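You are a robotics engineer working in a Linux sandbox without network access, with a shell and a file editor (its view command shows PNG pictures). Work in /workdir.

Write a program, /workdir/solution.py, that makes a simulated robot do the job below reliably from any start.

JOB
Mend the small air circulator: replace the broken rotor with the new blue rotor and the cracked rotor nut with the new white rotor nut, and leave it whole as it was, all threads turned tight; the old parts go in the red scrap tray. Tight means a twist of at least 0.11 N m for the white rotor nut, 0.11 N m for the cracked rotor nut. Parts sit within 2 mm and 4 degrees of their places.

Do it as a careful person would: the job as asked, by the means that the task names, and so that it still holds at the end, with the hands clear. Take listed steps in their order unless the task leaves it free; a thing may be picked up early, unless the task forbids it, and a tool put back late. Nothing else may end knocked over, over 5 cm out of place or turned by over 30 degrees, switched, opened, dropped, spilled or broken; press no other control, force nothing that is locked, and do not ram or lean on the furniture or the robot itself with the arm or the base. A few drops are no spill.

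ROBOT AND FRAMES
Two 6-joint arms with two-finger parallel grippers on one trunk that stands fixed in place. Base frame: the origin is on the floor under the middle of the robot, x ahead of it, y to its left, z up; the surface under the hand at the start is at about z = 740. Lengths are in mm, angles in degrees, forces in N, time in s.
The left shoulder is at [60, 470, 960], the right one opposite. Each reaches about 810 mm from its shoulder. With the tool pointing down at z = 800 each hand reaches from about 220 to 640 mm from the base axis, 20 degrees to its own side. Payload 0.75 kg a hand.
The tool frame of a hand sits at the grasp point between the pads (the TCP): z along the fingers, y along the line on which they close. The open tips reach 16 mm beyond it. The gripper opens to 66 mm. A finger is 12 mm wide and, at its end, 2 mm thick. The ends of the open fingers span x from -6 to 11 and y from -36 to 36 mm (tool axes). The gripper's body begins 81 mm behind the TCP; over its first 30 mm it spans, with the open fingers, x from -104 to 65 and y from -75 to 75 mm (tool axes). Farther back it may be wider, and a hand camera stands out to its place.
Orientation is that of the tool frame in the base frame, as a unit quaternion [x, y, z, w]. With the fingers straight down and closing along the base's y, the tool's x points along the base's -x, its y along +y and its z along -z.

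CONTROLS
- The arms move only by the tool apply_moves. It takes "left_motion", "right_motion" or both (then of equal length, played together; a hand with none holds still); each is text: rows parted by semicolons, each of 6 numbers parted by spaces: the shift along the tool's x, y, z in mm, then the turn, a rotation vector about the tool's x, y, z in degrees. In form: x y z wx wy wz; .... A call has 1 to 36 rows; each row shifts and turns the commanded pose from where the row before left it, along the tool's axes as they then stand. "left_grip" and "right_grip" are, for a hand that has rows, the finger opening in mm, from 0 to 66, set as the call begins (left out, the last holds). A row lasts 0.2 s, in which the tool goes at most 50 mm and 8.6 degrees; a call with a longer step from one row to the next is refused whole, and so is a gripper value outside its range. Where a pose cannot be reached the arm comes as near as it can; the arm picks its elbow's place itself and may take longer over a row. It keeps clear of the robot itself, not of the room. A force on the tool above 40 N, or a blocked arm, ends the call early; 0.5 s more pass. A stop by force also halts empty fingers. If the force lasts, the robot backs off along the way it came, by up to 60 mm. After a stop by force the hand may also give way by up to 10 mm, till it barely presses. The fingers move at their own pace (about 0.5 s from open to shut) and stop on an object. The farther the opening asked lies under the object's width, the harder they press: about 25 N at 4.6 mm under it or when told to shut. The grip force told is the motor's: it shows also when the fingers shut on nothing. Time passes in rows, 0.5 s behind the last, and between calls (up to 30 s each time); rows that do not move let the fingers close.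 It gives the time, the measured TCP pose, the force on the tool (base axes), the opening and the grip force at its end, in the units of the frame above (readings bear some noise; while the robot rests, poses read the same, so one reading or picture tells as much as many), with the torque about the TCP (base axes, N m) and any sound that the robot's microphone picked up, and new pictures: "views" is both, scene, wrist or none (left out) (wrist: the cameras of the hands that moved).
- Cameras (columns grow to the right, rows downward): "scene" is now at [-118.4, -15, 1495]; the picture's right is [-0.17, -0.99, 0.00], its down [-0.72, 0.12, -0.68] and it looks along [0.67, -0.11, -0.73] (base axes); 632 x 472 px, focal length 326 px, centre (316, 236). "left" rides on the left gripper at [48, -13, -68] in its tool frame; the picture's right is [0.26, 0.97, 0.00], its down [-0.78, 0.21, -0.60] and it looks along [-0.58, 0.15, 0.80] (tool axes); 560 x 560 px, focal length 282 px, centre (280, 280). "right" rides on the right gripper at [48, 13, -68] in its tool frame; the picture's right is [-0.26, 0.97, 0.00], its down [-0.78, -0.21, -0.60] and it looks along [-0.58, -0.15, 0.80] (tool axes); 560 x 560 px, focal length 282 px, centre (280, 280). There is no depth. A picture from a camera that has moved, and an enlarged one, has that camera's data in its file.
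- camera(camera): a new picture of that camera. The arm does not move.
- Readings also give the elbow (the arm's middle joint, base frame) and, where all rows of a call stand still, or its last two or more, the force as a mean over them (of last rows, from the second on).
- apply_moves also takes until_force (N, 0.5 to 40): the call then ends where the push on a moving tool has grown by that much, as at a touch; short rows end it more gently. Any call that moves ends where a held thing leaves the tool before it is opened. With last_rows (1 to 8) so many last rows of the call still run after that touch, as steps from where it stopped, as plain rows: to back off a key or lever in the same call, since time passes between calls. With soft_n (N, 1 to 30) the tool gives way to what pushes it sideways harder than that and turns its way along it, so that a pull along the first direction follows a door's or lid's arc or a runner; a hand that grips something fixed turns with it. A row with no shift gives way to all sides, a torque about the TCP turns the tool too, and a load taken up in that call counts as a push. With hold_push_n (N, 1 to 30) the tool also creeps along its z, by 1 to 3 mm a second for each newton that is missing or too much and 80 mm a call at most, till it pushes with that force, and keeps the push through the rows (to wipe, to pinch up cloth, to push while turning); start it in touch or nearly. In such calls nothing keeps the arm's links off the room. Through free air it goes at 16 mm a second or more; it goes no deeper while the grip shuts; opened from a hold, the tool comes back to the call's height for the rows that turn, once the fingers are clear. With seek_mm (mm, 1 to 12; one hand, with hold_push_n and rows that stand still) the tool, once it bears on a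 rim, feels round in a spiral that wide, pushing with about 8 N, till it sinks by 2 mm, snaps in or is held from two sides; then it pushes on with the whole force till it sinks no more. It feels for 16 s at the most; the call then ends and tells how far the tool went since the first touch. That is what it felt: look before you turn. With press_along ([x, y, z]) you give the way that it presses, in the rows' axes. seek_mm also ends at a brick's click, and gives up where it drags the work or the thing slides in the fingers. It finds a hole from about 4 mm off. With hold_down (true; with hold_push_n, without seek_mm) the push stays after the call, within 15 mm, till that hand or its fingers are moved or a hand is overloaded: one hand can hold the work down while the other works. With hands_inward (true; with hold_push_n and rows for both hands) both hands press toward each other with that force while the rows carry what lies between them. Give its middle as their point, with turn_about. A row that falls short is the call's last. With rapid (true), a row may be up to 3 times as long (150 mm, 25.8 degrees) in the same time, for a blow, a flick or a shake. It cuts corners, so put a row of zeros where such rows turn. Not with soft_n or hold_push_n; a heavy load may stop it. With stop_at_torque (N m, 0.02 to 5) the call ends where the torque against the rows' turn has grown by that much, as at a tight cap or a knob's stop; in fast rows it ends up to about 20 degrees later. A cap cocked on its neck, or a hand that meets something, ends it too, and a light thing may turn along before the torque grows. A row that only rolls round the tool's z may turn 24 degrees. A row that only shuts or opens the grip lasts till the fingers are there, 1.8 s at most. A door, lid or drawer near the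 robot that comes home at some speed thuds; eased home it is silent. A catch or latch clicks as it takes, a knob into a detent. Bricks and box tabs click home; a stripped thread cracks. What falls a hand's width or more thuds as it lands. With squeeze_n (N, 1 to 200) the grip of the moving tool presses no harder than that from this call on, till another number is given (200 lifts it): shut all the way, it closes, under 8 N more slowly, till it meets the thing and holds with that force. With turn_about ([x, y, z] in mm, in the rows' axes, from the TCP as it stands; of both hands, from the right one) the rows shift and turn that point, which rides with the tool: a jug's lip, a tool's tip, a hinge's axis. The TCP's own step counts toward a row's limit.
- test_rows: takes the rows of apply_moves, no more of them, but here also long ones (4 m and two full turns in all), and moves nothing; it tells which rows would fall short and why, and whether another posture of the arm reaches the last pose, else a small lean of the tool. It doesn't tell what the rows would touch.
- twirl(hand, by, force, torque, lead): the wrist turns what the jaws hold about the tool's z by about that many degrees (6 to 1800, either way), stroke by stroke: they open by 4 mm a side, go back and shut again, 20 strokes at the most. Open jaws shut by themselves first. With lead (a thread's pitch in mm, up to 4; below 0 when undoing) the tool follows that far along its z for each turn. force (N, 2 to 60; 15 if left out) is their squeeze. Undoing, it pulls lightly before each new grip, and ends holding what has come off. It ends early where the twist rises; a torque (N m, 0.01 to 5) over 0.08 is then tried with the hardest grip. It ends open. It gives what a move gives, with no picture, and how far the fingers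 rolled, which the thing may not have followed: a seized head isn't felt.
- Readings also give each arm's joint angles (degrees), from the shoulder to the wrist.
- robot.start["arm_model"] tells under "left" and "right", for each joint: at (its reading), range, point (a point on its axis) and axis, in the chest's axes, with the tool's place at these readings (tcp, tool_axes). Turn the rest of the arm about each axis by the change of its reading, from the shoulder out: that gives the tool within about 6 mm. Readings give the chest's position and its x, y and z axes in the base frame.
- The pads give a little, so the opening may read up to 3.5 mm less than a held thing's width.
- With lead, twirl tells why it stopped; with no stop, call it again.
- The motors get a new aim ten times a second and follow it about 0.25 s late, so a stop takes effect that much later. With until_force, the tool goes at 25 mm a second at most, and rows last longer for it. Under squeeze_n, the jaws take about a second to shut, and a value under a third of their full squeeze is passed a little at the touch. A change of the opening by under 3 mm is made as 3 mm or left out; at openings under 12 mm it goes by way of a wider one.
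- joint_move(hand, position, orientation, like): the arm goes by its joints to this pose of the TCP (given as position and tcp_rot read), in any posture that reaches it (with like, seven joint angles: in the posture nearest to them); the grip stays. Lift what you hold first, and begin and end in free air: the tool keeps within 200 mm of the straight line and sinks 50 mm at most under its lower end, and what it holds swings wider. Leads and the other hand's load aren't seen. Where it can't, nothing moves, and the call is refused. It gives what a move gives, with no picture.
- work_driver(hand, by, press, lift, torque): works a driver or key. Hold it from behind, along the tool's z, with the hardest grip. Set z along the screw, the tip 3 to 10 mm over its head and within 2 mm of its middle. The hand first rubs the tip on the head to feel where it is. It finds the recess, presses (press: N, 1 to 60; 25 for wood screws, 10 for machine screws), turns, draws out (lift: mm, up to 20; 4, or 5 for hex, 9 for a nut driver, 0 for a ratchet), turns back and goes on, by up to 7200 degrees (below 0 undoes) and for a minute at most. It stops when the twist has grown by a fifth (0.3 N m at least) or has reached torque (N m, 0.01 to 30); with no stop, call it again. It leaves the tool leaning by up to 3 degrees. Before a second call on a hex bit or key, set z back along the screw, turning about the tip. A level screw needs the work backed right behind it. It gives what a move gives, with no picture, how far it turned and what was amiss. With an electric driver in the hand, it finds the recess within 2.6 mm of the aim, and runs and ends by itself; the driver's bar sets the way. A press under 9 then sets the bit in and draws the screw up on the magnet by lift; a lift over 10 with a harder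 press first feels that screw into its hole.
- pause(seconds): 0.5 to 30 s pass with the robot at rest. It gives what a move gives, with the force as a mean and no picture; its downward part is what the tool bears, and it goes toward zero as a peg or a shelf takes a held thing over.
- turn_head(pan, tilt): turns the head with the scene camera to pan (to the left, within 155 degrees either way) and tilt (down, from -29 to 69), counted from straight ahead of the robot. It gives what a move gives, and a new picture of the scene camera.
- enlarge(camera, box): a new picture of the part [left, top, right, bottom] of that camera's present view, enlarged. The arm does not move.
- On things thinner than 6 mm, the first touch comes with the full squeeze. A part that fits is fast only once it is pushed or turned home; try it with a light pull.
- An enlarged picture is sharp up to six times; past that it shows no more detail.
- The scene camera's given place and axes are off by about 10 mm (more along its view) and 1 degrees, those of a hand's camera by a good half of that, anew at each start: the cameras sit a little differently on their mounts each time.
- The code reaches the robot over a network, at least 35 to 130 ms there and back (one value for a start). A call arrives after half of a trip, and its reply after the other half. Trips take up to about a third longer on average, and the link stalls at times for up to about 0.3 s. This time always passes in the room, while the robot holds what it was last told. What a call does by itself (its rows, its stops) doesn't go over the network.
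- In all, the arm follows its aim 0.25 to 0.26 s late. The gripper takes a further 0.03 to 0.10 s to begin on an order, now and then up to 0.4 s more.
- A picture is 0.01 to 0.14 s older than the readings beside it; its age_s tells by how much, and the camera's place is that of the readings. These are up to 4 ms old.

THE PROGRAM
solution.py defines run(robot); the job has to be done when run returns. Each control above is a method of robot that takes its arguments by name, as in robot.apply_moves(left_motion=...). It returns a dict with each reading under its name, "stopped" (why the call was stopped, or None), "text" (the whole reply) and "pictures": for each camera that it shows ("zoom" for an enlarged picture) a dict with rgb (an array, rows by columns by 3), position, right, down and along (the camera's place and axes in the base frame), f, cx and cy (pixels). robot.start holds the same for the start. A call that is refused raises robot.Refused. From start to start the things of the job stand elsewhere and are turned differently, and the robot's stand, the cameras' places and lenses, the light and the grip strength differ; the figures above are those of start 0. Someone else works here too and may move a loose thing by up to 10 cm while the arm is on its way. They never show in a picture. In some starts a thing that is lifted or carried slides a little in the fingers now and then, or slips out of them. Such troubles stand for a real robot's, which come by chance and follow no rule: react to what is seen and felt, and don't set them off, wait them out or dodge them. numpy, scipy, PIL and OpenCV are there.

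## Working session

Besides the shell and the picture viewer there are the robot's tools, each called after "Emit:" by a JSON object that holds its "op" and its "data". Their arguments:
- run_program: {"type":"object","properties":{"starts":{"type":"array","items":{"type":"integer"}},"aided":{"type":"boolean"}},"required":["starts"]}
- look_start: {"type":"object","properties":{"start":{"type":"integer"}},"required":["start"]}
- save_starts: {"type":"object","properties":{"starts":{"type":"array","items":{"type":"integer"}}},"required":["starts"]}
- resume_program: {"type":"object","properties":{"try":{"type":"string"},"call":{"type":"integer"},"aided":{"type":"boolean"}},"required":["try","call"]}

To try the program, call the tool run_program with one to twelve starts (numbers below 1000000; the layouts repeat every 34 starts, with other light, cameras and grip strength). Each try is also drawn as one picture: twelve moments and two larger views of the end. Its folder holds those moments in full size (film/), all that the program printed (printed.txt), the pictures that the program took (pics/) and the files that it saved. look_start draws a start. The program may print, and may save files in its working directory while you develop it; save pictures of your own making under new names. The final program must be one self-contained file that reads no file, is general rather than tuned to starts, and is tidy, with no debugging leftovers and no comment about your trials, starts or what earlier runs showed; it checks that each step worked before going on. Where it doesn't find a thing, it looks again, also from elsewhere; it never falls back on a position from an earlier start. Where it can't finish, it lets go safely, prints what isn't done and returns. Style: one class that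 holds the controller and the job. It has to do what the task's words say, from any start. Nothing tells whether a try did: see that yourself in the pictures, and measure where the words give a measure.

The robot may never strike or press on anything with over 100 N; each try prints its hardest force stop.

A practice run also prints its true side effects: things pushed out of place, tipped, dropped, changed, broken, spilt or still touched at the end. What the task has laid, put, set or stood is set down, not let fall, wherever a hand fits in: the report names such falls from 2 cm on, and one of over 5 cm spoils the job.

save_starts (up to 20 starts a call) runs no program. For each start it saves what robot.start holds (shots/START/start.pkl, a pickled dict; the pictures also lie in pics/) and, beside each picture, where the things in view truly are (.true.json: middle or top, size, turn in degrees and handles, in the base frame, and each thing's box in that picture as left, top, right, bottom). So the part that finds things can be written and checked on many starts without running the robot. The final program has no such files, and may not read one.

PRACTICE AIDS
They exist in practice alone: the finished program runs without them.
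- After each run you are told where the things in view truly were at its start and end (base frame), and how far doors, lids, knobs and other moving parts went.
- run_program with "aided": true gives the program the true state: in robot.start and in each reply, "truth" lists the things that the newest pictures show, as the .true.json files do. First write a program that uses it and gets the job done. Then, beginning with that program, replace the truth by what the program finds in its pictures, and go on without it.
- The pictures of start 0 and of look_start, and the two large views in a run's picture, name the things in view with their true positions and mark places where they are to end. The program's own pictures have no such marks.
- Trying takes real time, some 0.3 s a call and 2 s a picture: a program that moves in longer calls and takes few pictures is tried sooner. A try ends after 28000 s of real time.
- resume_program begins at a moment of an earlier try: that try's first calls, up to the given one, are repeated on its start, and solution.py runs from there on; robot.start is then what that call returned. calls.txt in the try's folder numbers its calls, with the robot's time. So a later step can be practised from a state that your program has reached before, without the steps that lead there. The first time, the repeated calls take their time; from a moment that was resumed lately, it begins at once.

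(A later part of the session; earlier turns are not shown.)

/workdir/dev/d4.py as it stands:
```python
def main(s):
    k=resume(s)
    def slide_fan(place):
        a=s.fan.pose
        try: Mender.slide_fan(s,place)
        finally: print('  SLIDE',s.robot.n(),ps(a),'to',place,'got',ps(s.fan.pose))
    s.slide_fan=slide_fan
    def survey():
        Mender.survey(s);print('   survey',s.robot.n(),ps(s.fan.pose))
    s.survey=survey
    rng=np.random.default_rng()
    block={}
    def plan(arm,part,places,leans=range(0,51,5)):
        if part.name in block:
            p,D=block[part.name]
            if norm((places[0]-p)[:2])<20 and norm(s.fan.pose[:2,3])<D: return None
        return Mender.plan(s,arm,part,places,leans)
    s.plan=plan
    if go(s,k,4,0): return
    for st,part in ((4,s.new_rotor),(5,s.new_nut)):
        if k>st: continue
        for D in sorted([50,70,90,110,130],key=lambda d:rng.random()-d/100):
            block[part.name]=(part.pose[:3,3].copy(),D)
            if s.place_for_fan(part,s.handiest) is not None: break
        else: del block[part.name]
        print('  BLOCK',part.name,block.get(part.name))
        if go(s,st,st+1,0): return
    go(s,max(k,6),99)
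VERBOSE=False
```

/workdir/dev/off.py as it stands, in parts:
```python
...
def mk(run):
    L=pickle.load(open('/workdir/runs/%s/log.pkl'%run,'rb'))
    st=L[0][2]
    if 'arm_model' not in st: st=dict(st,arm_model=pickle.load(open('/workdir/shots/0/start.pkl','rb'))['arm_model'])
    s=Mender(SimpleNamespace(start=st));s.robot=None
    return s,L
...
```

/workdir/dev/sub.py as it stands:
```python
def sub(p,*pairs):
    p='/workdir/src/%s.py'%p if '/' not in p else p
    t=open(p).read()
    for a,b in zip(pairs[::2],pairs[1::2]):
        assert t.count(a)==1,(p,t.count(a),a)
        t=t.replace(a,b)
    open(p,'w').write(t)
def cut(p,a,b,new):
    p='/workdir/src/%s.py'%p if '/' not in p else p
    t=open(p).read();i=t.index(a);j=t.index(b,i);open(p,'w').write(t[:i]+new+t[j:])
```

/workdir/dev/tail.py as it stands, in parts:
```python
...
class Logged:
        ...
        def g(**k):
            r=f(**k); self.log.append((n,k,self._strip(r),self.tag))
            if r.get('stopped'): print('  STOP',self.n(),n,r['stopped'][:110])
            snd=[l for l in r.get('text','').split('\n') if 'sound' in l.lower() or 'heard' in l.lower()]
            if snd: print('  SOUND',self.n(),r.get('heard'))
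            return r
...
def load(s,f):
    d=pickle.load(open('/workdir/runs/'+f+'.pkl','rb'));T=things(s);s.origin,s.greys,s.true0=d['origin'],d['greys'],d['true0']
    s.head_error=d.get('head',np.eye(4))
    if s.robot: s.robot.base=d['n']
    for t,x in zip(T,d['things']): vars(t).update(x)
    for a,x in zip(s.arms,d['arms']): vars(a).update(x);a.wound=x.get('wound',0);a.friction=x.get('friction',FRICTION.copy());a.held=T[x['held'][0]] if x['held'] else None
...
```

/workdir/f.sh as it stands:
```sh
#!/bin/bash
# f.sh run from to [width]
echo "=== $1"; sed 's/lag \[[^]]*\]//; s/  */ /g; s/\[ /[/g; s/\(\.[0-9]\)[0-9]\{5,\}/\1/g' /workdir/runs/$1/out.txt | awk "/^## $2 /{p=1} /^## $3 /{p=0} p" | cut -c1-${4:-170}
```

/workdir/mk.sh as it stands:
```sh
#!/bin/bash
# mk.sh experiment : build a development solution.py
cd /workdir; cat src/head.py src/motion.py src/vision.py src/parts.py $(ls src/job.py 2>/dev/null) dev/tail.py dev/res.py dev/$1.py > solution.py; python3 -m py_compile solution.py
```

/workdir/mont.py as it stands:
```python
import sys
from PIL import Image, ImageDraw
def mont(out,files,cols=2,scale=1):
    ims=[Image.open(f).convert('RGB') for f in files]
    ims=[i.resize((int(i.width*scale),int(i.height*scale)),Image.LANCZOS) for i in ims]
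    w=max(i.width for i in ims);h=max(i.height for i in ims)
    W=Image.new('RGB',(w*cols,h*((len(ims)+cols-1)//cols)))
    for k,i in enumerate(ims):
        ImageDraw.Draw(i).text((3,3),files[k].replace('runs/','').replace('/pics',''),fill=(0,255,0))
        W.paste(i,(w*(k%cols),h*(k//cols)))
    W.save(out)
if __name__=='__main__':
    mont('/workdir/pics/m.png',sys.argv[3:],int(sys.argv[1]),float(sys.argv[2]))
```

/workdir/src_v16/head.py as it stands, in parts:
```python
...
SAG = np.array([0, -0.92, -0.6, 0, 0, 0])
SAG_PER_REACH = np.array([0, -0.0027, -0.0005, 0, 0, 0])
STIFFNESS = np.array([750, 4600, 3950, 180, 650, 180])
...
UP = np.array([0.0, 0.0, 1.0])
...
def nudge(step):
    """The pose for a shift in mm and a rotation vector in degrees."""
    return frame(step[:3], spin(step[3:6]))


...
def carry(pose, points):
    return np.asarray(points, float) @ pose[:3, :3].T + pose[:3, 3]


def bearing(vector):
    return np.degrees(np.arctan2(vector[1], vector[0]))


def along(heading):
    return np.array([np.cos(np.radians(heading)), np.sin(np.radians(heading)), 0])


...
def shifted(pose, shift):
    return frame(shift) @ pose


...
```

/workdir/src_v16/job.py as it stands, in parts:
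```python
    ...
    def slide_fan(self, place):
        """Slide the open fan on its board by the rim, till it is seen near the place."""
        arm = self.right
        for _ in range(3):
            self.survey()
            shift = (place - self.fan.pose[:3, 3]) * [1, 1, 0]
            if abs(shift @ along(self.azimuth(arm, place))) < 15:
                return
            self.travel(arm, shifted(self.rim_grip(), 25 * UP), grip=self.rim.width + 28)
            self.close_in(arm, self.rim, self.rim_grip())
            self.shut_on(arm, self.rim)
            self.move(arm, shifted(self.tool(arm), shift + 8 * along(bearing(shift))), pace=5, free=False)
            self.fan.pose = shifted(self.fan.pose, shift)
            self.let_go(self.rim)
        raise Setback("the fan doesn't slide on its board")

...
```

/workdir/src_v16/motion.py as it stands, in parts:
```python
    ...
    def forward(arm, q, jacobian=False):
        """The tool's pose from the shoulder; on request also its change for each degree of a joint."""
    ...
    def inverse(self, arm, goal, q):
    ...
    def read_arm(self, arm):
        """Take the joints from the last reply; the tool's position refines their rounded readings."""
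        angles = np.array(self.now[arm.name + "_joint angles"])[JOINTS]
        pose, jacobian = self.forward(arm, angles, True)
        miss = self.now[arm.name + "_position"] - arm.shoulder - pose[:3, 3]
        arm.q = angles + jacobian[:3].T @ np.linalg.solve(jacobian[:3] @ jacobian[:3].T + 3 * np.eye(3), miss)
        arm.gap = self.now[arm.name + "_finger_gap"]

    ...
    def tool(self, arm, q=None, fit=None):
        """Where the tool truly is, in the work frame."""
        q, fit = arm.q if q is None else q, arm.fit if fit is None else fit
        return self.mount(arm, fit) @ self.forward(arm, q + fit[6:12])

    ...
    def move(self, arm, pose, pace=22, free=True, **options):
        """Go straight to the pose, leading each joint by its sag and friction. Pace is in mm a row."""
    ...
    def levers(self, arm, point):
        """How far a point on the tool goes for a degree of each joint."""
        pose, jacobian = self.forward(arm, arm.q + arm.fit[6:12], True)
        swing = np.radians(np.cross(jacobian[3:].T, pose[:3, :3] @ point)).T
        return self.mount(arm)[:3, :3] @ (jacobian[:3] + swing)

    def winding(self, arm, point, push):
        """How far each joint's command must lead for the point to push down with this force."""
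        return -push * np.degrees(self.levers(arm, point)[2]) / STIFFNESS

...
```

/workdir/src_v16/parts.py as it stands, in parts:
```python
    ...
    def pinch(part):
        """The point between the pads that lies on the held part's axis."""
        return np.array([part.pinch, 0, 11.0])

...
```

View /workdir/runs/103_start377/film.png

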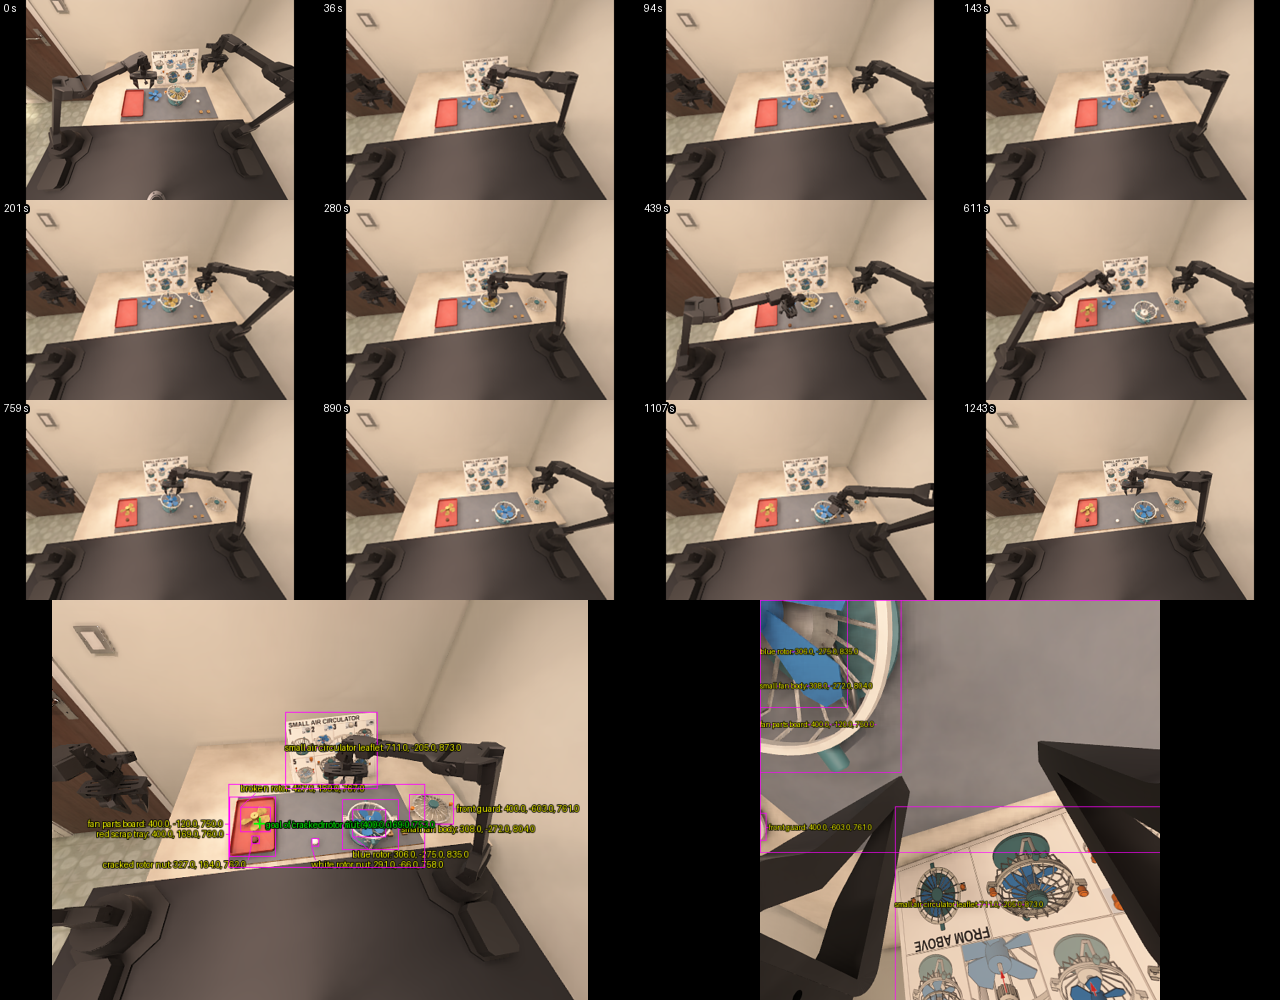

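```bash
cd /workdir && python3 - <<'EOF'
import pickle
for run,ns in (('377',[489,490,491,522,554]),('376',[466,498])):
    L=pickle.load(open('runs/103_start%s/log.pkl'%run,'rb'))
    for n in ns:
        r=L[n][2];print(run,n,r['right_position'],r['right_wrist_force'],r['right_joint angles'],(r['stopped'] or '')[:420])
EOF
./f.sh 103_start378 1 3 150 | grep -v "loc fan\|survey" | sed -n '14,50p'
```

```text
377 489 [241.8, -330.6, 855.7] [-2.6, -1.0, 0.7] [38.4, -5.9, 0.0, 140.2, -1.3, 49.7, -85.4] 
377 490 [242.7, -329.9, 855.2] [1.0, -0.4, 2.2] [38.5, -3.1, 0.0, 137.5, -1.5, 53.6, -85.3] stopped in row 9 (right hand): the force on the tool passed its limit at 44 N (the readings are from after the stop); the commanded pose is now the measured one
377 491 [242.6, -329.8, 855.3] [-3.5, -2.7, 1.4] [38.5, -3.1, 0.0, 137.5, -1.5, 53.6, -85.3] 
377 522 [242.8, -329.9, 855.2] [-0.3, -0.4, 2.3] [38.3, -3.3, 0.0, 137.6, -1.2, 53.2, -85.5] stopped in row 9 (right hand): the force on the tool passed its limit at 44 N (the readings are from after the stop); the commanded pose is now the measured one
377 554 [243.3, -329.5, 855.0] [-0.6, -0.7, 2.6] [38.4, -2.8, 0.0, 137.1, -1.4, 53.9, -85.2] stopped in row 10 (right hand): the force on the tool passed its limit at 46 N (the readings are from after the stop); the commanded pose is now the measured one
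376 466 [286.3, -311.4, 853.0] [2.4, 1.7, -0.7] [34.7, 2.4, 0.0, 130.7, 0.6, 51.2, -90.7] stopped in row 9 (right hand): the force on the tool passed its limit at 40 N (the readings are from after the stop); the commanded pose is now the measured one
376 498 [289.6, -306.3, 853.4] [5.2, 3.6, -1.0] [35.0, 3.4, 0.0, 129.3, 0.8, 51.9, -91.2] stopped in row 10 (right hand): the force on the tool passed its limit at 42 N (the readings are from after the stop); the commanded pose is now the measured one
 shut 95 pt [1. 91.6 108.6] F [-4.5 -4.2 6.8] Mz -0.04 gap 15.2
 SOUND 96 pop
 98 creep [-0.2 91.7 111.1] 0 err [-0.3 -0. -0.6] Fz 0.6
 98 lower [-0.5 91.6 110.5] to 111.6/2: [-0.5 91.6]
 SOUND 100 thud
 105 approach right guard hd 4 lean 0 roll 0
 115 lower [-0.9 0.4 131.9] to 128.9/1: 131.9/1.8 130.6/0.5 129.7/2.9 129.6/4.4 [0.2 0.5]
 shut 116 pt [0.5 0.8 130.4] F [-1.1 -1. 7.2] Mz 0.00 gap 40.3
 117 creep [0. 0.7 98.9] 0 err [-0.3 -0.1 -3.1] Fz -1.5
 118 creep [0. 0.7 98.9] -2 err [-1. -0.3 -2.4] Fz -3.1
 119 creep [0. 0.7 98.9] -4 err [-0. 0.6 -0.1] Fz -2.6
 128 hold guard h106 s0.76 o0 d [-0. 0. 0.2] [-0.1 0. 0.2] [-20. -419.5 20.4] y-0.1 t0.1 T [-20, -420, 21] y-1 t0
 136 loc guard h140 s0.88 o2 [-20.1 -420.7 -9.4] y0.0 t0.3 T [-20, -421, -9] y0 t0
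 136 loc guard h176 s0.90 o1 [-19.8 -420.7 -9.4] y-0.3 t0.2 T [-20, -421, -9] y0 t0
 search guard pin [78. 106. 0.] y0.0 t0.0 T [83, 106, 0] y-74 t180 [-20, -513, -9] y-12 t0
 153 examine guard pin s0.99 mid [83.2 105.8 13.5] t180 T [([83.0, 106.0, 12.0], 180), ([-20.0, -513.0, 3.0], 0)]
 planfallen right rel -160 tool tilt 20 q [33. 61. 48. -5. 54. 20.] room -6
 planfallen right rel -145 tool tilt 35 q [40. 61. 53. -35. 52. 73.] room -8
 planfallen right rel -155 tool tilt 25 q [31. 56. 58. 2. 42. -0.] room -6
 shut 162 pt [-70. -35.7 92.1] F [-1.1 -0.4 -0.1] Mz 0.14 gap 5.0
 SLIDE 169 [0.2 0.5 -0.1] y0.4 t0.1 to [-53.5 -26.4 -0.1] got [-55.3 -28.2 0.3] y-0.4 t0.0
 planfallen right rel -140 tool tilt 40 q [41. 60. 56. -44. 49. 81.] room -10
 175 lower [82.3 105.2 10.4] to 10.8/1: [82.3 105.2]
 shut 176 pt [83.3 106.8 11.6] F [-0.9 -0.6 0.3] Mz 0.05 gap 12.5
 181 NOHOLD guard pin h13 s0.72 o2 d [0. 0. 0.] [0. 0. 0.] [-160.3 -210.4 29. ] y99.2 t0.4 T [-161, -208, 26] y20 t123
 search guard pin [-163. -201. 0.] y99.3 t0.0 T [-160, -200, -5] y119 t81 [-20, -513, -9] y-12 t0
 200 examine guard pin s0.91 mid [-160. -199.6 8.1] t81 T [([-160.0, -200.0, 7.0], 81), ([-20.0, -513.0, 3.0], 0)]
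 planfallen right rel -30 tool tilt 51 q [-23. 36. 121. 53. 65. -158.] room 1
 planfallen right rel -30 tool tilt 51 q [-23. 36. 121. 53. 65. -158.] room 1
 208 lower [-159.8 -204. 10.4] to 11.2/1: [-159.8 -204. ]
 shut 209 pt [-159.8 -204. 10.4] F [-0.8 0.7 -1.2] Mz -0.08 gap 15.5
 215 hold guard pin h22 s1.00 o0 d [-0. -0.6 -0. ] [0.6 -0. 0.7] [-23. -329.1 22.3] y-156.4 t0.5 T [-23, -329, 23] y18 t1
 216 NOLOC guard h5 s0.14 o1 [-17.9 -413.7 -8.8] y8.2 t0.0 T [-20, -421, -9] y0 t0
 249 land guard pin n33 z0 13 at [0.3 -0.6 0.5 -0. ] end [-0.2 -0.7 -9.8 -0. ] F2
 256 loc guard h130 s0.82 o2 [-22.2 -421. -9.9] y0.0 t0.2 T [-22, -421, -9] y1 t0
 256 loc guard h130 s0.82 o2 [-22.2 -421. -9.9] y0.0 t0.2 T [-22, -421, -9] y1 t0
== dump s02 call 256 t 479.6
```

```bash
cd /workdir && python3 - <<'EOF'
exec(open('/workdir/dev/sub.py').read())
sub('motion','''    def winding(self, arm, point, push):
        """How far each joint's command must lead for the point to push down with this force."""
        return -push * np.degrees(self.levers(arm, point)[2]) / STIFFNESS''','''    def winding(self, arm, point, push, way=-UP):
        """How far each joint's command must lead for the point to push with this force, as a rule downward."""
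        return push * np.degrees(way @ self.levers(arm, point)) / STIFFNESS''')
sub('job','''            self.move(arm, shifted(self.tool(arm), shift + 8 * along(bearing(shift))), pace=5, free=False)
            self.fan.pose = shifted(self.fan.pose, shift)
''','''            start, way = self.tool(arm), along(bearing(shift)) + 0.4 * UP
            self.move(arm, shifted(start, shift), 5, False, wound=self.winding(arm, self.pinch(self.rim), 5, way))
            self.fan.pose = shifted(self.fan.pose, (self.tool(arm) - start)[:3, 3] * [1, 1, 0])
''')
EOF
sed -i 's/key=lambda d:rng.random()-d\/100/key=lambda d:rng.random()*RND-d\/100/' dev/d4.py; echo "RND=0" >> dev/d4.py; ./mk.sh d4; grep '== dump' runs/103_start377/out.txt runs/103_start376/out.txt | tail -12; ./f.sh 103_start371 6 7 150 | grep -v "loc fan\|survey" | cut -c1-150 | head -50
```

```text
runs/103_start377/out.txt:== dump s03 call 283 t 475.3
runs/103_start377/out.txt:== dump s04 call 329 t 557.8
runs/103_start377/out.txt:== dump s05 call 441 t 759.0
runs/103_start376/out.txt:== dump s01 call 61 t 121.6
runs/103_start376/out.txt:== dump s02 call 139 t 232.4
runs/103_start376/out.txt:== dump s03 call 276 t 470.2
runs/103_start376/out.txt:== dump s04 call 319 t 548.4
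runs/103_start376/out.txt:== dump s05 call 421 t 736.0
runs/103_start376/out.txt:== dump s06 call 734 t 1259.5
runs/103_start376/out.txt:== dump s07 call 794 t 1343.2
runs/103_start376/out.txt:== dump s08 call 842 t 1405.1
runs/103_start376/out.txt:== dump s09 call 850 t 1415.9
=== 103_start371
## 6 fitting the guard
 701 loc guard h154 s0.99 o0 [-23.9 -420.6 -9. ] y-0.2 t0.1 T [-23, -420, -9] y0 t0
 701 loc guard h154 s0.99 o0 [-23.9 -420.6 -9. ] y-0.2 t0.1 T [-23, -420, -9] y0 t0
 705 approach right guard hd 4 lean 5 roll 0
 709 loc guard h153 s0.94 o0 [-23.8 -420.6 -9.3] y-0.2 t0.2 T [-23, -420, -9] y0 t0
 721 lower [-23.1 -420.3 27.9] to 26.4/1: 27.2/2.1 27.2/1.8 27.2/1.8 27.2/2.5 27.3/1.9 27.2/2.2 26.9/5.0 [-23.1 -420.6]
 shut 722 pt [-22.1 -420.7 27.7] F [-2.2 -0.4 9.8] Mz 0.03 gap 40.4
 729 hold guard h150 s0.94 o0 d [0.1 -0.1 -0. ] [-1.4 0. 0.4] [0.3 -6. 124.1] y-10.5 t0.5 T [0, -6, 123] y-11 t1
 745 land guard n13 z0 8 at [0.8 -1. 0.3 -0.1] end [0.2 -0.2 -3. 0. ] F1 <[6 25] A[395 361] z[2.5 2.2] T[(-2, 0), (0, 15)]> <[6 26] A[395 361] z[3.1 2
 750 lower [-2.3 -6.6 97.9] to 91.9/3: 95.8/-0.4 93.8/-0.6 93.8/0.7 93.6/1.9 93.7/2.6 [-1.9 -5.4]
 758 loc guard h108 s0.65 o4 [-2.2 -5.9 94. ] y-10.9 t0.5 T [-2, -6, 94] y-11 t0
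 759 loc guard pin h45 s0.73 o1 [-19.3 -97.3 93.5] y-10.4 t0.1 T [-19, -97, 94] y-22 t0
 760 NOLOC guard pin h10 s0.20 o0 [9.5 83.1 92.9] y-10.4 t0.0 T [10, 83, 93] y-13 t39
 764 NOLOC guard pin h14 s0.22 o1 [10.6 80.8 92.5] y-10.4 t0.0 T [10, 83, 93] y-13 t39
 SETBACK 764 []
While fitting the guard: the guard pin isn't seen where it should be.
 776 approach right guard hd -7 lean 5 roll 0
 790 lower [-1.4 -5.2 131.6] to 129.4/1: 131.8/-0.2 131.9/0.7 130.2/1.2 130.1/0.8 130.0/2.1 [-2.1 -5.4]
 shut 791 pt [-1.8 -6.1 130.8] F [-1.2 -1.2 3.6] Mz 0.03 gap 40.4
 792 creep [-2. -6.1 98.8] 0 err [-0.4 -0.7 -2.4] Fz -3.5
 793 creep [-2. -6.1 98.8] -2 err [0.6 0.3 0.6] Fz -2.1
 802 hold guard h63 s0.38 o0 d [0.2 -0.4 0.8] [0.2 0.1 0.2] [-102.1 -419.4 20.1] y-0.8 t0.1 T [-102, -419, 20] y0 t0
 809 loc guard h135 s0.87 o1 [-101. -419.5 -9. ] y0.1 t0.2 T [-100, -419, -9] y0 t0
 809 loc guard h135 s0.87 o2 [-101. -419.5 -9. ] y0.1 t0.2 T [-100, -419, -9] y0 t0
 813 approach right guard hd 4 lean 5 roll 0
 817 loc guard h139 s0.86 o0 [-100.6 -419.6 -9.1] y-0.0 t0.2 T [-100, -419, -9] y0 t0
 823 lower [-99.9 -420.2 29.5] to 26.6/1: 27.6/2.4 27.4/5.0 [-101.1 -419.6]
 shut 824 pt [-99.7 -420.1 27.9] F [-4.3 -0.1 7.2] Mz 0.02 gap 40.4
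 831 hold guard h88 s0.54 o1 d [-0.3 -0.1 -0.3] [-1.6 0.1 0.4] [-1. -5.8 123.5] y-10.2 t0.1 T [-1, -6, 124] y-10 t0
 856 land guard n22 z0 10 at [-0.2 0.2 1.2 0.1] end [0.3 0.3 -3. 0.3] F1 <[1 2] A[399 338] z[1.9 1.6] T[(-1, 0), (3, 47)]> <[5 3] A[399 338] z[3.2 2.8
 861 lower [-2.3 -6.1 98.1] to 92.1/3: 97.9/2.2 94.4/0.1 94.4/0.5 94.1/2.7 94.0/3.9 [-2.1 -5.4]
 869 loc guard h106 s0.64 o4 [-2.6 -5.8 93.9] y-10.9 t0.5 T [-2, -5, 94] y-11 t0
 870 loc guard pin h45 s0.74 o1 [-19.7 -97.1 93.4] y-10.8 t0.1 T [-20, -97, 94] y-22 t0
 871 NOLOC guard pin h13 s0.27 o0 [11.3 85.4 92.9] y-10.8 t0.0 T [10, 84, 93] y-10 t42
 875 NOLOC guard pin h17 s0.28 o0 [7.5 83. 92.7] y-10.8 t0.0 T [10, 84, 93] y-10 t42
 SETBACK 875 []
While fitting the guard: the guard pin isn't seen where it should be.
 887 approach right guard hd -7 lean 5 roll 0
 897 lower [-1.4 -4.3 133.2] to 129.4/1: 131.9/0.7 130.2/0.6 130.2/0.2 130.0/1.1 [-1.8 -4.9]
 shut 898 pt [-1.1 -6.1 130.9] F [0.3 0.1 4.6] Mz 0.07 gap 40.4
 899 creep [-2.1 -6.1 98.7] 0 err [-0.6 -0.9 -4.2] Fz -1.6
 900 creep [-2.1 -6.1 98.7] -2 err [0.1 0.4 -1. ] Fz -1.7
 909 hold guard h66 s0.40 o0 d [0.2 -0.2 0.7] [-0.2 0.1 0.2] [91.1 -420.4 21.6] y-0.8 t0.5 T [91, -420, 21] y0 t0
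 916 loc guard h138 s0.87 o2 [90.5 -420.3 -8.7] y0.5 t0.3 T [91, -420, -9] y0 t0
 916 loc guard h138 s0.87 o2 [90.5 -420.3 -8.7] y0.5 t0.3 T [91, -420, -9] y0 t0
 920 approach right guard hd 5 lean 5 roll 0
 924 loc guard h140 s0.86 o2 [90.4 -419.9 -9.1] y0.5 t0.3 T [91, -420, -9] y0 t0
 930 lower [90.2 -420.1 28.4] to 26.6/1: 28.2/1.7 27.8/1.6 27.1/2.2 [91.7 -420.3]
 shut 931 pt [92.2 -420.1 27.6] F [1.1 0.4 4. ] Mz 0.03 gap 40.3
```

```bash
cd /workdir && ./f.sh 103_start371 6 7 600 | grep -E "land guard|NOLOC|loc guard pin|hold guard"; sed -n 112,127p dev/tail.py; ls runs/103_start371/o_72* runs/103_start371/o_76* runs/103_start371/o_8[03]*; grep -h "land guard" runs/10[0-3]_*/out.txt runs/09*/out.txt | grep -oE "T\[\(-?[0-9]+, [0-9]+\), \(-?[0-9]+, [0-9]+\)\]> *$" | sort | uniq -c | sort -rn | head -30
```

```text
 729 hold guard h150 s0.94 o0 d [0.1 -0.1 -0. ] [-1.4 0. 0.4] [0.3 -6. 124.1] y-10.5 t0.5 T [0, -6, 123] y-11 t1
 745 land guard n13 z0 8 at [0.8 -1. 0.3 -0.1] end [0.2 -0.2 -3. 0. ] F1 <[6 25] A[395 361] z[2.5 2.2] T[(-2, 0), (0, 15)]> <[6 26] A[395 361] z[3.1 2.9] T[(-3, 0), (0, 18)]>
 759 loc guard pin h45 s0.73 o1 [-19.3 -97.3 93.5] y-10.4 t0.1 T [-19, -97, 94] y-22 t0
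 760 NOLOC guard pin h10 s0.20 o0 [9.5 83.1 92.9] y-10.4 t0.0 T [10, 83, 93] y-13 t39
 764 NOLOC guard pin h14 s0.22 o1 [10.6 80.8 92.5] y-10.4 t0.0 T [10, 83, 93] y-13 t39
 802 hold guard h63 s0.38 o0 d [0.2 -0.4 0.8] [0.2 0.1 0.2] [-102.1 -419.4 20.1] y-0.8 t0.1 T [-102, -419, 20] y0 t0
 831 hold guard h88 s0.54 o1 d [-0.3 -0.1 -0.3] [-1.6 0.1 0.4] [-1. -5.8 123.5] y-10.2 t0.1 T [-1, -6, 124] y-10 t0
 856 land guard n22 z0 10 at [-0.2 0.2 1.2 0.1] end [0.3 0.3 -3. 0.3] F1 <[1 2] A[399 338] z[1.9 1.6] T[(-1, 0), (3, 47)]> <[5 3] A[399 338] z[3.2 2.8] T[(-2, 0), (2, 48)]>
 870 loc guard pin h45 s0.74 o1 [-19.7 -97.1 93.4] y-10.8 t0.1 T [-20, -97, 94] y-22 t0
 871 NOLOC guard pin h13 s0.27 o0 [11.3 85.4 92.9] y-10.8 t0.0 T [10, 84, 93] y-10 t42
 875 NOLOC guard pin h17 s0.28 o0 [7.5 83. 92.7] y-10.8 t0.0 T [10, 84, 93] y-10 t42
 909 hold guard h66 s0.40 o0 d [0.2 -0.2 0.7] [-0.2 0.1 0.2] [91.1 -420.4 21.6] y-0.8 t0.5 T [91, -420, 21] y0 t0
 938 hold guard h70 s0.43 o1 d [-0.2 -0.2 0.9] [-0.3 0.2 0.5] [-2.4 -7.5 123.5] y-11.8 t0.1 T [-2, -8, 123] y-12 t0
 962 land guard n21 z0 14 at [-0.2 -0.5 1. 0. ] end [-0.4 -0.2 -5.2 0.7] F1 <[5 1] A[393 348] z[2.2 2.6] T[(-2, 0), (3, 43)]> <[5 1] A[393 348] z[5.1 5.4] T[(-5, 0), (0, 43)]>
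 975 loc guard pin h46 s0.75 o1 [-19.6 -96.8 93.5] y-10.7 t0.1 T [-20, -97, 94] y-22 t0
 976 NOLOC guard pin h13 s0.27 o0 [11.2 85.4 92.9] y-10.7 t0.0 T [10, 83, 93] y-20 t42
 980 NOLOC guard pin h15 s0.25 o0 [8.2 82.8 92.7] y-10.7 t0.0 T [10, 83, 93] y-20 t42
 1021 hold guard h84 s0.52 o2 d [-0.3 1.6 0.6] [-0.1 0.1 0.9] [-21.9 -419.9 20.5] y-0.4 t2.3 T [-22, -420, 21] y0 t1
 1050 hold guard h73 s0.45 o0 d [-0.1 -0.3 1.2] [-0.5 0. 0. ] [-3.9 -7.9 119.9] y-11.9 t0.3 T [-4, -8, 119] y-12 t0
 1075 land guard n21 z0 14 at [-0.1 -0.6 -1.2 -0.1] end [-0.5 -0.4 -6.3 0.1] F1 <[5 22] A[395 342] z[2.9 2.6] T[(-3, 0), (2, 35)]> <[6 25] A[395 342] z[6.2 6.3] T[(-6, 0), (-2, 35)]>
 1089 loc guard pin h46 s0.75 o1 [-19.9 -97.4 93.6] y-10.9 t0.0 T [-20, -97, 94] y-19 t0
 1090 NOLOC guard pin h13 s0.28 o0 [11.4 84.6 93.1] y-10.9 t0.0 T [10, 83, 93] y-20 t38
 1094 NOLOC guard pin h17 s0.27 o0 [9.1 82.1 92.7] y-10.9 t0.0 T [10, 83, 93] y-20 t38
 1128 hold guard h77 s0.46 o6 d [0.1 0.1 6. ] [-0.5 0.3 0.9] [-99.2 -420. 19.9] y-5.7 t0.5 T [-99, -420, 19] y-6 t0
 1157 hold guard h145 s0.91 o1 d [0.2 -0.3 0.8] [-1.9 0.1 0.7] [-2.4 -6.5 123. ] y-11.7 t0.3 T [-2, -6, 123] y-12 t0
 1177 land guard n17 z0 10 at [1.2 0. -0.7 0.1] end [-0.6 0.2 -4.1 0.2] F-2 <[7 8] A[392 368] z[3.4 2.6] T[(-3, 0), (-2, 0)]> <[4 19] A[392 368] z[4.3 3.9] T[(-4, 0), (-3, 0)]>
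 1191 loc guard pin h46 s0.74 o1 [-19.8 -97.4 93.5] y-10.8 t0.0 T [-20, -97, 94] y-22 t0
 1192 loc guard pin h48 s0.94 o1 [15.1 83.7 93.8] y-10.8 t0.0 T [15, 84, 94] y-22 t0
    def land(arm,heading,offset=0):
        lows.clear();last.pop('hang',None);P=[];az=s.azimuth(arm,s.fan.pose[:3,3]);part=arm.held
        try:
            for p in M.land(s,arm,heading,offset):
                P.append(np.r_[spin(-az*UP)@p,1.6*turn_of(inv(s.fan.pose)@s.tool(arm)@part.in_hand)*(heading is None)]);yield p
        finally:
            if P:
                P=np.array(P);k=np.abs(P[:,2]-.3).argmin()
                print('  ',s.robot.n(),'land',part.name,offset if np.any(offset) else '','n%d z0 %.0f at'%(len(P),P[0,2]),P[k],'end',P[-1],'F%.0f'%s.now[arm.name+'_wrist_force'][2],*lows[-2:])
    def pin_patches():
        r=M.pin_patches(s);T=s.robot.log[-1][2].get('truth',[])
        P=sorted([t for t in T if t['name']=='guard pin' and 'centre' in t],key=lambda t:t['centre'][1])
        h=last.setdefault('hang',r)
        if h is not r: lows.append('<%s A%s z%s T%s>'%((100*(np.abs(r-h)>.25).sum((1,2))/((r+h>0).sum((1,2))+1)).astype(int),(h>0).sum((1,2))//4,s.pin_depths(),[(int(t['centre'][2]-749-112),t['tilt']) for t in P]))
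        return r
    def lose(arm):
runs/103_start371/o_729.pkl
runs/103_start371/o_729_held_guard.jpg
runs/103_start371/o_760.pkl
runs/103_start371/o_760_guard_pin.jpg
runs/103_start371/o_764.pkl
runs/103_start371/o_764_guard_pin.jpg
runs/103_start371/o_802.pkl
runs/103_start371/o_802_held_guard.jpg
runs/103_start371/o_809.pkl
runs/103_start371/o_809_guard.jpg
runs/103_start371/o_831.pkl
runs/103_start371/o_831_held_guard.jpg
      6 T[(-3, 0), (-4, 0)]>
      4 T[(-5, 1), (-3, 1)]>
      4 T[(-4, 0), (-4, 0)]>
      4 T[(-3, 0), (-3, 0)]>
      3 T[(-5, 0), (-5, 0)]>
      3 T[(-4, 0), (-3, 0)]>
      3 T[(-3, 1), (-4, 1)]>
      2 T[(-4, 1), (-3, 1)]>
      2 T[(-4, 0), (-5, 0)]>
      1 T[(-6, 0), (-5, 1)]>
      1 T[(-6, 0), (-2, 35)]>
      1 T[(-5, 0), (0, 43)]>
      1 T[(-5, 0), (-4, 0)]>
      1 T[(-4, 1), (-4, 1)]>
      1 T[(-3, 1), (-5, 1)]>
      1 T[(-3, 0), (0, 18)]>
      1 T[(-3, 0), (-2, 0)]>
      1 T[(-2, 1), (-4, 1)]>
      1 T[(-2, 0), (2, 48)]>
      1 T[(-2, 0), (-3, 0)]>
      1 T[(-114, 81), (-3, 0)]>
      1 T[(-100, 180), (-5, 0)]>
```

```bash
cd /workdir && python3 - <<'EOF'
import re,glob,collections
import numpy as np
G=[];B=[]
for f in sorted(glob.glob('runs/*/out.txt')):
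    if int(f[5:8])<70: continue
    for l in open(f):
        if 'land guard' not in l: continue
        mx=[]
        for m in re.finditer(r'<\[\s*(\d+)\s+(\d+)\] A\[\s*(\d+)\s+(\d+)\] z\[\s*([-\d.]+)\s+([-\d.]+)\s*\] T\[\((-?\d+), (\d+)\), \((-?\d+), (\d+)\)\]>',l):
            v=[float(x) for x in m.groups()]
            for k in (0,1):
                c,A,z,h,t=v[k],v[2+k],v[4+k],v[6+2*k],v[7+2*k]
                if t>25 or h<-50: continue
                (B if t>4 or h+z>1.8 else G).append((c,z,h,t,k,f[5:18]))
print(len(G),len(B))
print('good',np.percentile([g[0] for g in G],[50,90,95,98,99,100]),sorted([int(g[0]) for g in G])[-25:])
for b in sorted(B)[:40]: print(b)
EOF
```

```text
412 8
good [ 6.   16.   23.   34.   37.89 51.  ] [22, 22, 23, 23, 23, 24, 24, 24, 25, 26, 27, 28, 29, 30, 31, 34, 34, 35, 37, 37, 38, 38, 40, 43, 51]
(0.0, 4.1, -1.0, 0.0, 1, '073_start9/ou')
(16.0, 1.3, 0.0, 7.0, 0, '073_start26/o')
(23.0, 1.8, 0.0, 10.0, 1, '073_start26/o')
(25.0, 2.2, 0.0, 15.0, 1, '103_start371/')
(26.0, 1.8, 0.0, 8.0, 0, '073_start26/o')
(26.0, 2.9, 0.0, 18.0, 1, '103_start371/')
(37.0, 1.6, 0.0, 14.0, 1, '073_start26/o')
(63.0, 1.8, 0.0, 13.0, 1, '074_start26/o')
```

```bash
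cd /workdir && python3 mont.py 3 0.8 runs/103_start371/o_764_guard_pin.jpg runs/103_start371/o_809_guard.jpg runs/103_start371/o_831_held_guard.jpg; ./f.sh 103_start375 6 7 170 | grep -v "loc fan\|survey\|SETBACK" | head -60
```

```text
=== 103_start375
## 6 fitting the guard
 712 loc guard h132 s0.83 o2 [-22. -420.8 -9.8] y-2.1 t0.2 T [-22, -420, -9] y0 t0
 712 loc guard h132 s0.83 o2 [-22. -420.9 -9.8] y-2.1 t0.2 T [-22, -420, -9] y0 t0
 716 approach right guard hd 2 lean 0 roll 0
 720 loc guard h134 s0.80 o0 [-22.1 -420.7 -9.3] y-1.9 t0.1 T [-22, -420, -9] y0 t0
 724 lower [-21.3 -420.5 27.2] to 25.7/1: 27.2/6.8 [-20.6 -420.6]
 shut 725 pt [-19.8 -420.9 28.1] F [-4.9 0.4 8.5] Mz 0.12 gap 40.7
 732 hold guard h105 s0.78 o2 d [0.1 -0.2 -1.4] [-3.7 -0. -0.1] [3. -1.9 124.5] y2.9 t0.2 T [3, -2, 124] y3 t0
 734 land guard n1 z0 9 at [-1.8 -0.8 9.2 0.4] end [-1.8 -0.8 9.2 0.4] F1
While fitting the guard: a pin is missing from the guard.
 742 hold guard h95 s0.71 o0 d [-0. 0.1 -0. ] [0. 0. 0.1] [-102.2 -417.3 19.8] y0.1 t0.7 T [-101, -417, 18] y0 t1
 753 loc guard h134 s0.84 o1 [-100.9 -419.8 -9.2] y1.6 t0.3 T [-101, -419, -9] y0 t0
 753 loc guard h154 s0.81 o1 [-100.7 -419.7 -8.9] y0.5 t0.2 T [-101, -419, -9] y0 t0
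 search guard pin [-49.5 -324.5 -9. ] y1.6 t0.0 T [-44, -329, -9] y27 t180 [-99, -512, -11] y11 t13
 769 examine guard pin s1.00 mid [-44.7 -328.5 3.4] t179 T [([-44.0, -329.0, 3.0], 180), ([-99.0, -512.0, 3.0], 13)]
 planfallen right rel -135 tool tilt 46 q [38. 35. 121. -56. 58. 154.] room -14
 planfallen right rel -135 tool tilt 46 q [38. 35. 121. -56. 58. 154.] room -14
While fitting the guard: the fingers met something on the way to the guard pin.
 793 loc guard h160 s0.84 o1 [-101.1 -419.7 -9.1] y0.3 t0.3 T [-101, -419, -9] y0 t0
 793 loc guard h160 s0.84 o1 [-101.1 -419.7 -9.1] y0.3 t0.3 T [-101, -419, -9] y0 t0
 search guard pin [-46.5 -329.5 -9. ] y-4.2 t0.0 T [-44, -329, -9] y27 t180 [-99, -512, -11] y11 t13
 809 examine guard pin s1.00 mid [-44.6 -328.5 3.2] t179 T [([-44.0, -329.0, 3.0], 180), ([-99.0, -512.0, 3.0], 13)]
 planfallen right rel -160 tool tilt 20 q [3. 19. 139. 54. 17. -105.] room -15
 planfallen right rel -160 tool tilt 20 q [3. 19. 139. 54. 17. -105.] room -15
 816 lower [-45.1 -329. 1. ] to 0.3/1: 1.1/3.4 [-42.8 -329.3]
 STOP 817 apply_moves stopped in row 1 (right hand): the force on the tool passed its limit at 40 N (the readings are from after the
 shut 818 pt [-43.5 -329.5 1.6] F [0.1 -0.3 -1.3] Mz 0.02 gap 15.5
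 823 NOHOLD guard pin h0 s0.00 o0 d [0. 0. 0.] [0. 0. 0.] [55.1 -244.3 41.6] y114.8 t1.0 T [-43, -327, -9] y28 t180
 STOP 824 apply_moves stopped in row 6 (right hand): the force on the tool passed its limit at 48 N (the readings are from after the
 search guard pin [-48. -324. -9.] y115.9 t0.0 T [-43, -327, -9] y28 t180 [-99, -512, -11] y11 t13
 843 examine guard pin s1.00 mid [-43.3 -326.8 4.1] t179 T [([-43.0, -327.0, 3.0], 180), ([-99.0, -512.0, 3.0], 13)]
 planfallen right rel -135 tool tilt 46 q [40. 34. 125. -64. 54. 155.] room -12
 planfallen right rel -135 tool tilt 46 q [40. 34. 125. -64. 54. 155.] room -12
While fitting the guard: the fingers met something on the way to the guard pin.
 867 loc guard h159 s0.84 o0 [-101.1 -420. -9.1] y0.6 t0.2 T [-101, -419, -9] y0 t0
 867 loc guard h158 s0.83 o0 [-101.1 -420. -9.2] y0.6 t0.2 T [-101, -419, -9] y0 t0
 search guard pin [-46. -327.5 -9. ] y-5.8 t0.0 T [-43, -327, -9] y28 t180 [-99, -512, -11] y11 t13
 883 examine guard pin s1.00 mid [-42.8 -326.6 3.6] t178 T [([-43.0, -327.0, 3.0], 180), ([-99.0, -512.0, 3.0], 13)]
 planfallen right rel -160 tool tilt 21 q [24. 20. 137. -62. 21. 110.] room -16
 planfallen right rel -160 tool tilt 21 q [24. 20. 137. -62. 21. 110.] room -16
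 STOP 889 apply_moves stopped in row 2 (right hand): the force on the tool passed its limit at 44 N (the readings are from after the
 STOP 891 apply_moves stopped in row 3 (right hand): the force on the tool passed its limit at 48 N (the readings are from after the
 STOP 894 apply_moves stopped in row 3 (right hand): the force on the tool passed its limit at 41 N (the readings are from after the
While fitting the guard: the fingers met something on the way to the guard pin.
 910 loc guard h158 s0.83 o1 [-100.9 -419.9 -9. ] y0.4 t0.3 T [-101, -419, -9] y0 t0
 910 loc guard h159 s0.83 o1 [-100.9 -419.9 -9. ] y0.4 t0.3 T [-101, -419, -9] y0 t0
 search guard pin [-44.5 -326. -9. ] y-4.3 t0.0 T [-42, -326, -9] y27 t180 [-99, -512, -11] y11 t13
 926 examine guard pin s0.99 mid [-42.8 -325.5 4.1] t178 T [([-42.0, -326.0, 3.0], 180), ([-99.0, -512.0, 3.0], 13)]
 planfallen right rel -135 tool tilt 47 q [37. 38. 114. -48. 64. 154.] room -8
 planfallen right rel -135 tool tilt 47 q [37. 38. 114. -48. 64. 154.] room -8
 935 lower [-41.4 -324.4 1.5] to 2.1/1: [-41.4 -324.4]
 shut 936 pt [-41.2 -324.3 1.4] F [-1.6 -0.7 1.3] Mz -0.01 gap 15.1
 942 NOHOLD guard pin h10 s0.45 o1 d [0. 0. 0.] [0. 0. 0.] [50.8 -252.3 38.3] y113.2 t0.8 T [50, -250, 38] y258 t105
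 STOP 943 apply_moves stopped in row 6 (right hand): the force on the tool passed its limit at 47 N (the readings are from after the
 search guard pin [54.5 -248. 0. ] y114.4 t0.0 T [55, -243, -5] y-46 t81 [-99, -512, -11] y11 t13
 962 examine guard pin s0.86 mid [55.1 -243.6 8.2] t80 T [([55.0, -243.0, 7.0], 81), ([-99.0, -512.0, 3.0], 13)]
 planfallen right rel -30 tool tilt 50 q [0. 49. 86. 42. 75. -138.] room 8
 planfallen right rel -30 tool tilt 50 q [0. 49. 86. 42. 75. -138.] room 8
 970 lower [57.4 -248.7 10.4] to 11.1/1: [57.4 -248.7]
```

View /workdir/pics/m.png

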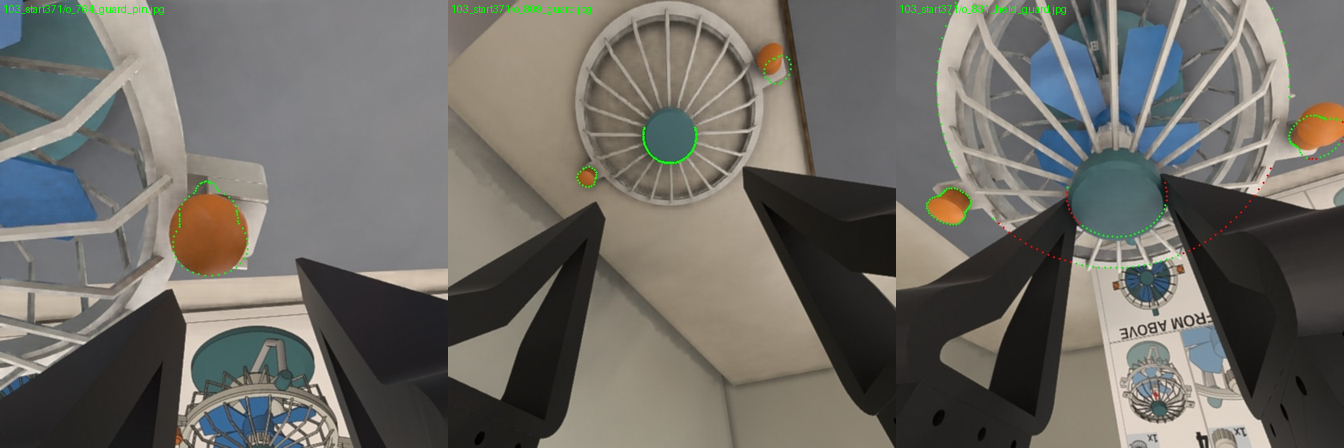

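```bash
cd /workdir && ./f.sh 103_start375 1 2 190 | grep -v "loc fan\|survey\|SETBACK" | head -40; python3 - <<'EOF'
import pickle
L=pickle.load(open('/workdir/runs/103_start375/log.pkl','rb'))
last=None
for n,l in enumerate(L[:760]):
    P=[([round(x) for x in t['centre']],t['tilt']) for t in l[2].get('truth',[]) if t['name']=='guard pin' and 'centre' in t]
    if n>150 and len(P)==2 and sorted(P)!=last: last=sorted(P);print(n,last)
EOF
```

```text
=== 103_start375
## 1 taking off the guard
 61 approach right guard pin hd 0 lean 0 roll 0
 65 loc guard pin h40 s1.00 o0 [-0.3 -92.1 93.2] y0.0 t0.0 T [0, -92, 93] y0 t0
 75 lower [0.1 -91.4 114.2] to 106.0/4: 109.8/0.9 109.1/2.2 109.1/4.4 109.1/4.7 109.1/9.3 [0.7 -91.6]
 SOUND 76 pop
 shut 76 pt [0.7 -91.6 109.1] F [-2.8 -3.6 6.5] Mz -0.10 gap 15.1
 78 creep [0.3 -91.8 110.9] 0 err [-0.5 -0.5 0.1] Fz -2.7
 78 lower [-0.2 -92.4 111. ] to 111.4/2: [-0.2 -92.4]
 81 approach right guard pin hd 45 lean 6 roll 0
 86 loc guard pin h40 s1.00 o0 [0.1 92. 93. ] y-0.0 t0.0 T [0, 92, 93] y0 t0
While taking off the guard: the fingers met something on the way to the guard pin.
 109 approach right guard pin hd 45 lean 6 roll 0
 113 loc guard pin h40 s1.00 o0 [0.1 92. 93. ] y-0.0 t0.0 T [0, 92, 93] y0 t0
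 137 lower [2.1 94.1 118.8] to 106.0/4: 121.2/-1.8 121.8/0.3 121.4/0.5 115.8/-0.9 114.6/0.1 111.7/-0.9 112.0/1.8 111.9/2.5 111.9/4.7 [1.3 93.9]
 shut 138 pt [1.2 93.9 112. ] F [-3.6 -6.8 4.3] Mz 0.03 gap 15.5
 SOUND 139 pop
 141 creep [2.2 94.3 115.3] 0 err [0.9 1.9 4. ] Fz -1.6
 146 lower [3.2 96.2 119.3] to 115.8/2: 120.2/-0.8 120.9/-0.3 118.7/-1.1 117.5/0.1 115.8/-0.8 [2.5 95.5]
 156 approach right guard hd 4 lean 0 roll 0
 168 lower [-0.6 -1.1 132.4] to 128.9/1: 131.3/1.5 130.3/1.0 130.1/1.5 129.9/2.5 129.9/2.9 [0.9 -0.3]
 shut 169 pt [0.7 -0.2 130.7] F [-1.7 -2. 6.5] Mz -0.02 gap 40.7
 170 creep [-0. -0.2 98.9] 0 err [-0.1 -0.7 -4.3] Fz -3.2
 171 creep [-0. -0.2 98.9] -2 err [0.1 -0.8 -2.3] Fz -3.6
 172 creep [-0. -0.2 98.9] -4 err [0.7 1.6 3.1] Fz -1.9
 180 hold guard h106 s0.79 o0 d [-0.1 0. 0.1] [0.4 0.1 0.5] [-20.2 -419.7 20.7] y0.1 t0.0 T [-20, -419, 21] y0 t0
 187 loc guard h131 s0.82 o2 [-21.8 -420.6 -9.7] y-2.0 t0.2 T [-22, -420, -9] y0 t0
 187 loc guard h131 s0.82 o1 [-21.8 -420.6 -9.7] y-2.0 t0.2 T [-22, -420, -9] y0 t0
== dump s02 call 187 t 295.8
151 [([414, 0, 859], 60), ([420, -177, 855], 0)]
166 [([414, 0, 859], 62), ([420, -177, 855], 0)]
167 [([414, 0, 859], 64), ([420, -177, 855], 0)]
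168 [([414, 0, 859], 65), ([420, -177, 855], 0)]
169 [([417, -1, 860], 80), ([420, -177, 855], 0)]
170 [([416, -2, 860], 85), ([420, -177, 855], 0)]
171 [([415, -2, 862], 90), ([420, -177, 857], 0)]
172 [([416, 0, 868], 90), ([420, -176, 861], 1)]
173 [([415, 1, 887], 90), ([421, -176, 881], 1)]
174 [([416, 1, 905], 90), ([421, -175, 899], 0)]
175 [([405, -231, 907], 90), ([410, -407, 901], 0)]
176 [([408, -232, 795], 90), ([413, -408, 790], 0)]
177 [([407, -232, 795], 90), ([411, -408, 789], 0)]
178 [([396, -419, 793], 90), ([401, -596, 787], 0)]
179 [([395, -420, 786], 90), ([400, -597, 781], 0)]
181 [([395, -421, 757], 90), ([400, -597, 752], 0)]
182 [([395, -421, 756], 90), ([400, -597, 752], 0)]
183 [([394, -421, 756], 90), ([397, -597, 752], 13)]
722 [([396, -421, 756], 91), ([401, -597, 753], 8)]
724 [([396, -421, 756], 92), ([402, -598, 752], 13)]
725 [([376, -414, 752], 180), ([403, -598, 752], 13)]
726 [([376, -414, 752], 180), ([404, -598, 767], 0)]
727 [([376, -414, 752], 180), ([406, -598, 790], 0)]
728 [([376, -414, 752], 180), ([417, -407, 790], 0)]
729 [([376, -414, 752], 180), ([418, -404, 901], 1)]
730 [([376, -414, 752], 180), ([429, -177, 905], 0)]
731 [([376, -414, 752], 180), ([428, -179, 885], 0)]
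733 [([376, -414, 752], 180), ([421, -179, 871], 0)]
735 [([376, -414, 752], 180), ([422, -178, 901], 1)]
736 [([324, -537, 953], 1), ([376, -414, 752], 180)]
738 [([323, -538, 788], 2), ([376, -414, 752], 180)]
739 [([319, -598, 790], 0), ([376, -414, 752], 180)]
740 [([322, -597, 790], 0), ([376, -414, 752], 180)]
741 [([318, -594, 779], 1), ([376, -414, 752], 180)]
743 [([321, -597, 752], 13), ([376, -414, 752], 180)]
```

```bash
cd /workdir && cat > /tmp/t2.py <<'EOF'
exec(open('/workdir/dev/off.py').read())
run=sys.argv[1]
s,L=mk(run);load(s,run+'/'+sys.argv[2]);a=s.right
np.set_printoptions(precision=2,suppress=True,linewidth=170)
cmd=s.forward(a,a.command);q=a.command
n0=pickle.load(open('/workdir/runs/%s/%s.pkl'%(run,sys.argv[2]),'rb'))['n']
for n in range(n0+1,int(sys.argv[4])):
    nm,k,r=L[n]
    if 'right_motion' not in k: continue
    for row in k['right_motion'].split(';'): cmd=cmd@nudge(np.array(row.split(),float));q=s.inverse(a,cmd,q)
    s.now=r;s.read_arm(a)
    if n>=int(sys.argv[3]): print(n,carry(s.tool(a),[.5,0,11]).round(1),'q',a.q.round(1),'lead',(q-a.q-SAG_PER_REACH*(norm(s.forward(a,a.q)[:2,3])-450)-SAG).round(1),'F',r['right_wrist_force'],k.get('right_grip',''))
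EOF
python3 /tmp/t2.py 103_start375 s01 81 150
```

```text
Traceback (most recent call last):
  File "/tmp/t2.py", line 8, in <module>
    nm,k,r=L[n]
    ^^^^^^
ValueError: too many values to unpack (expected 3)
```

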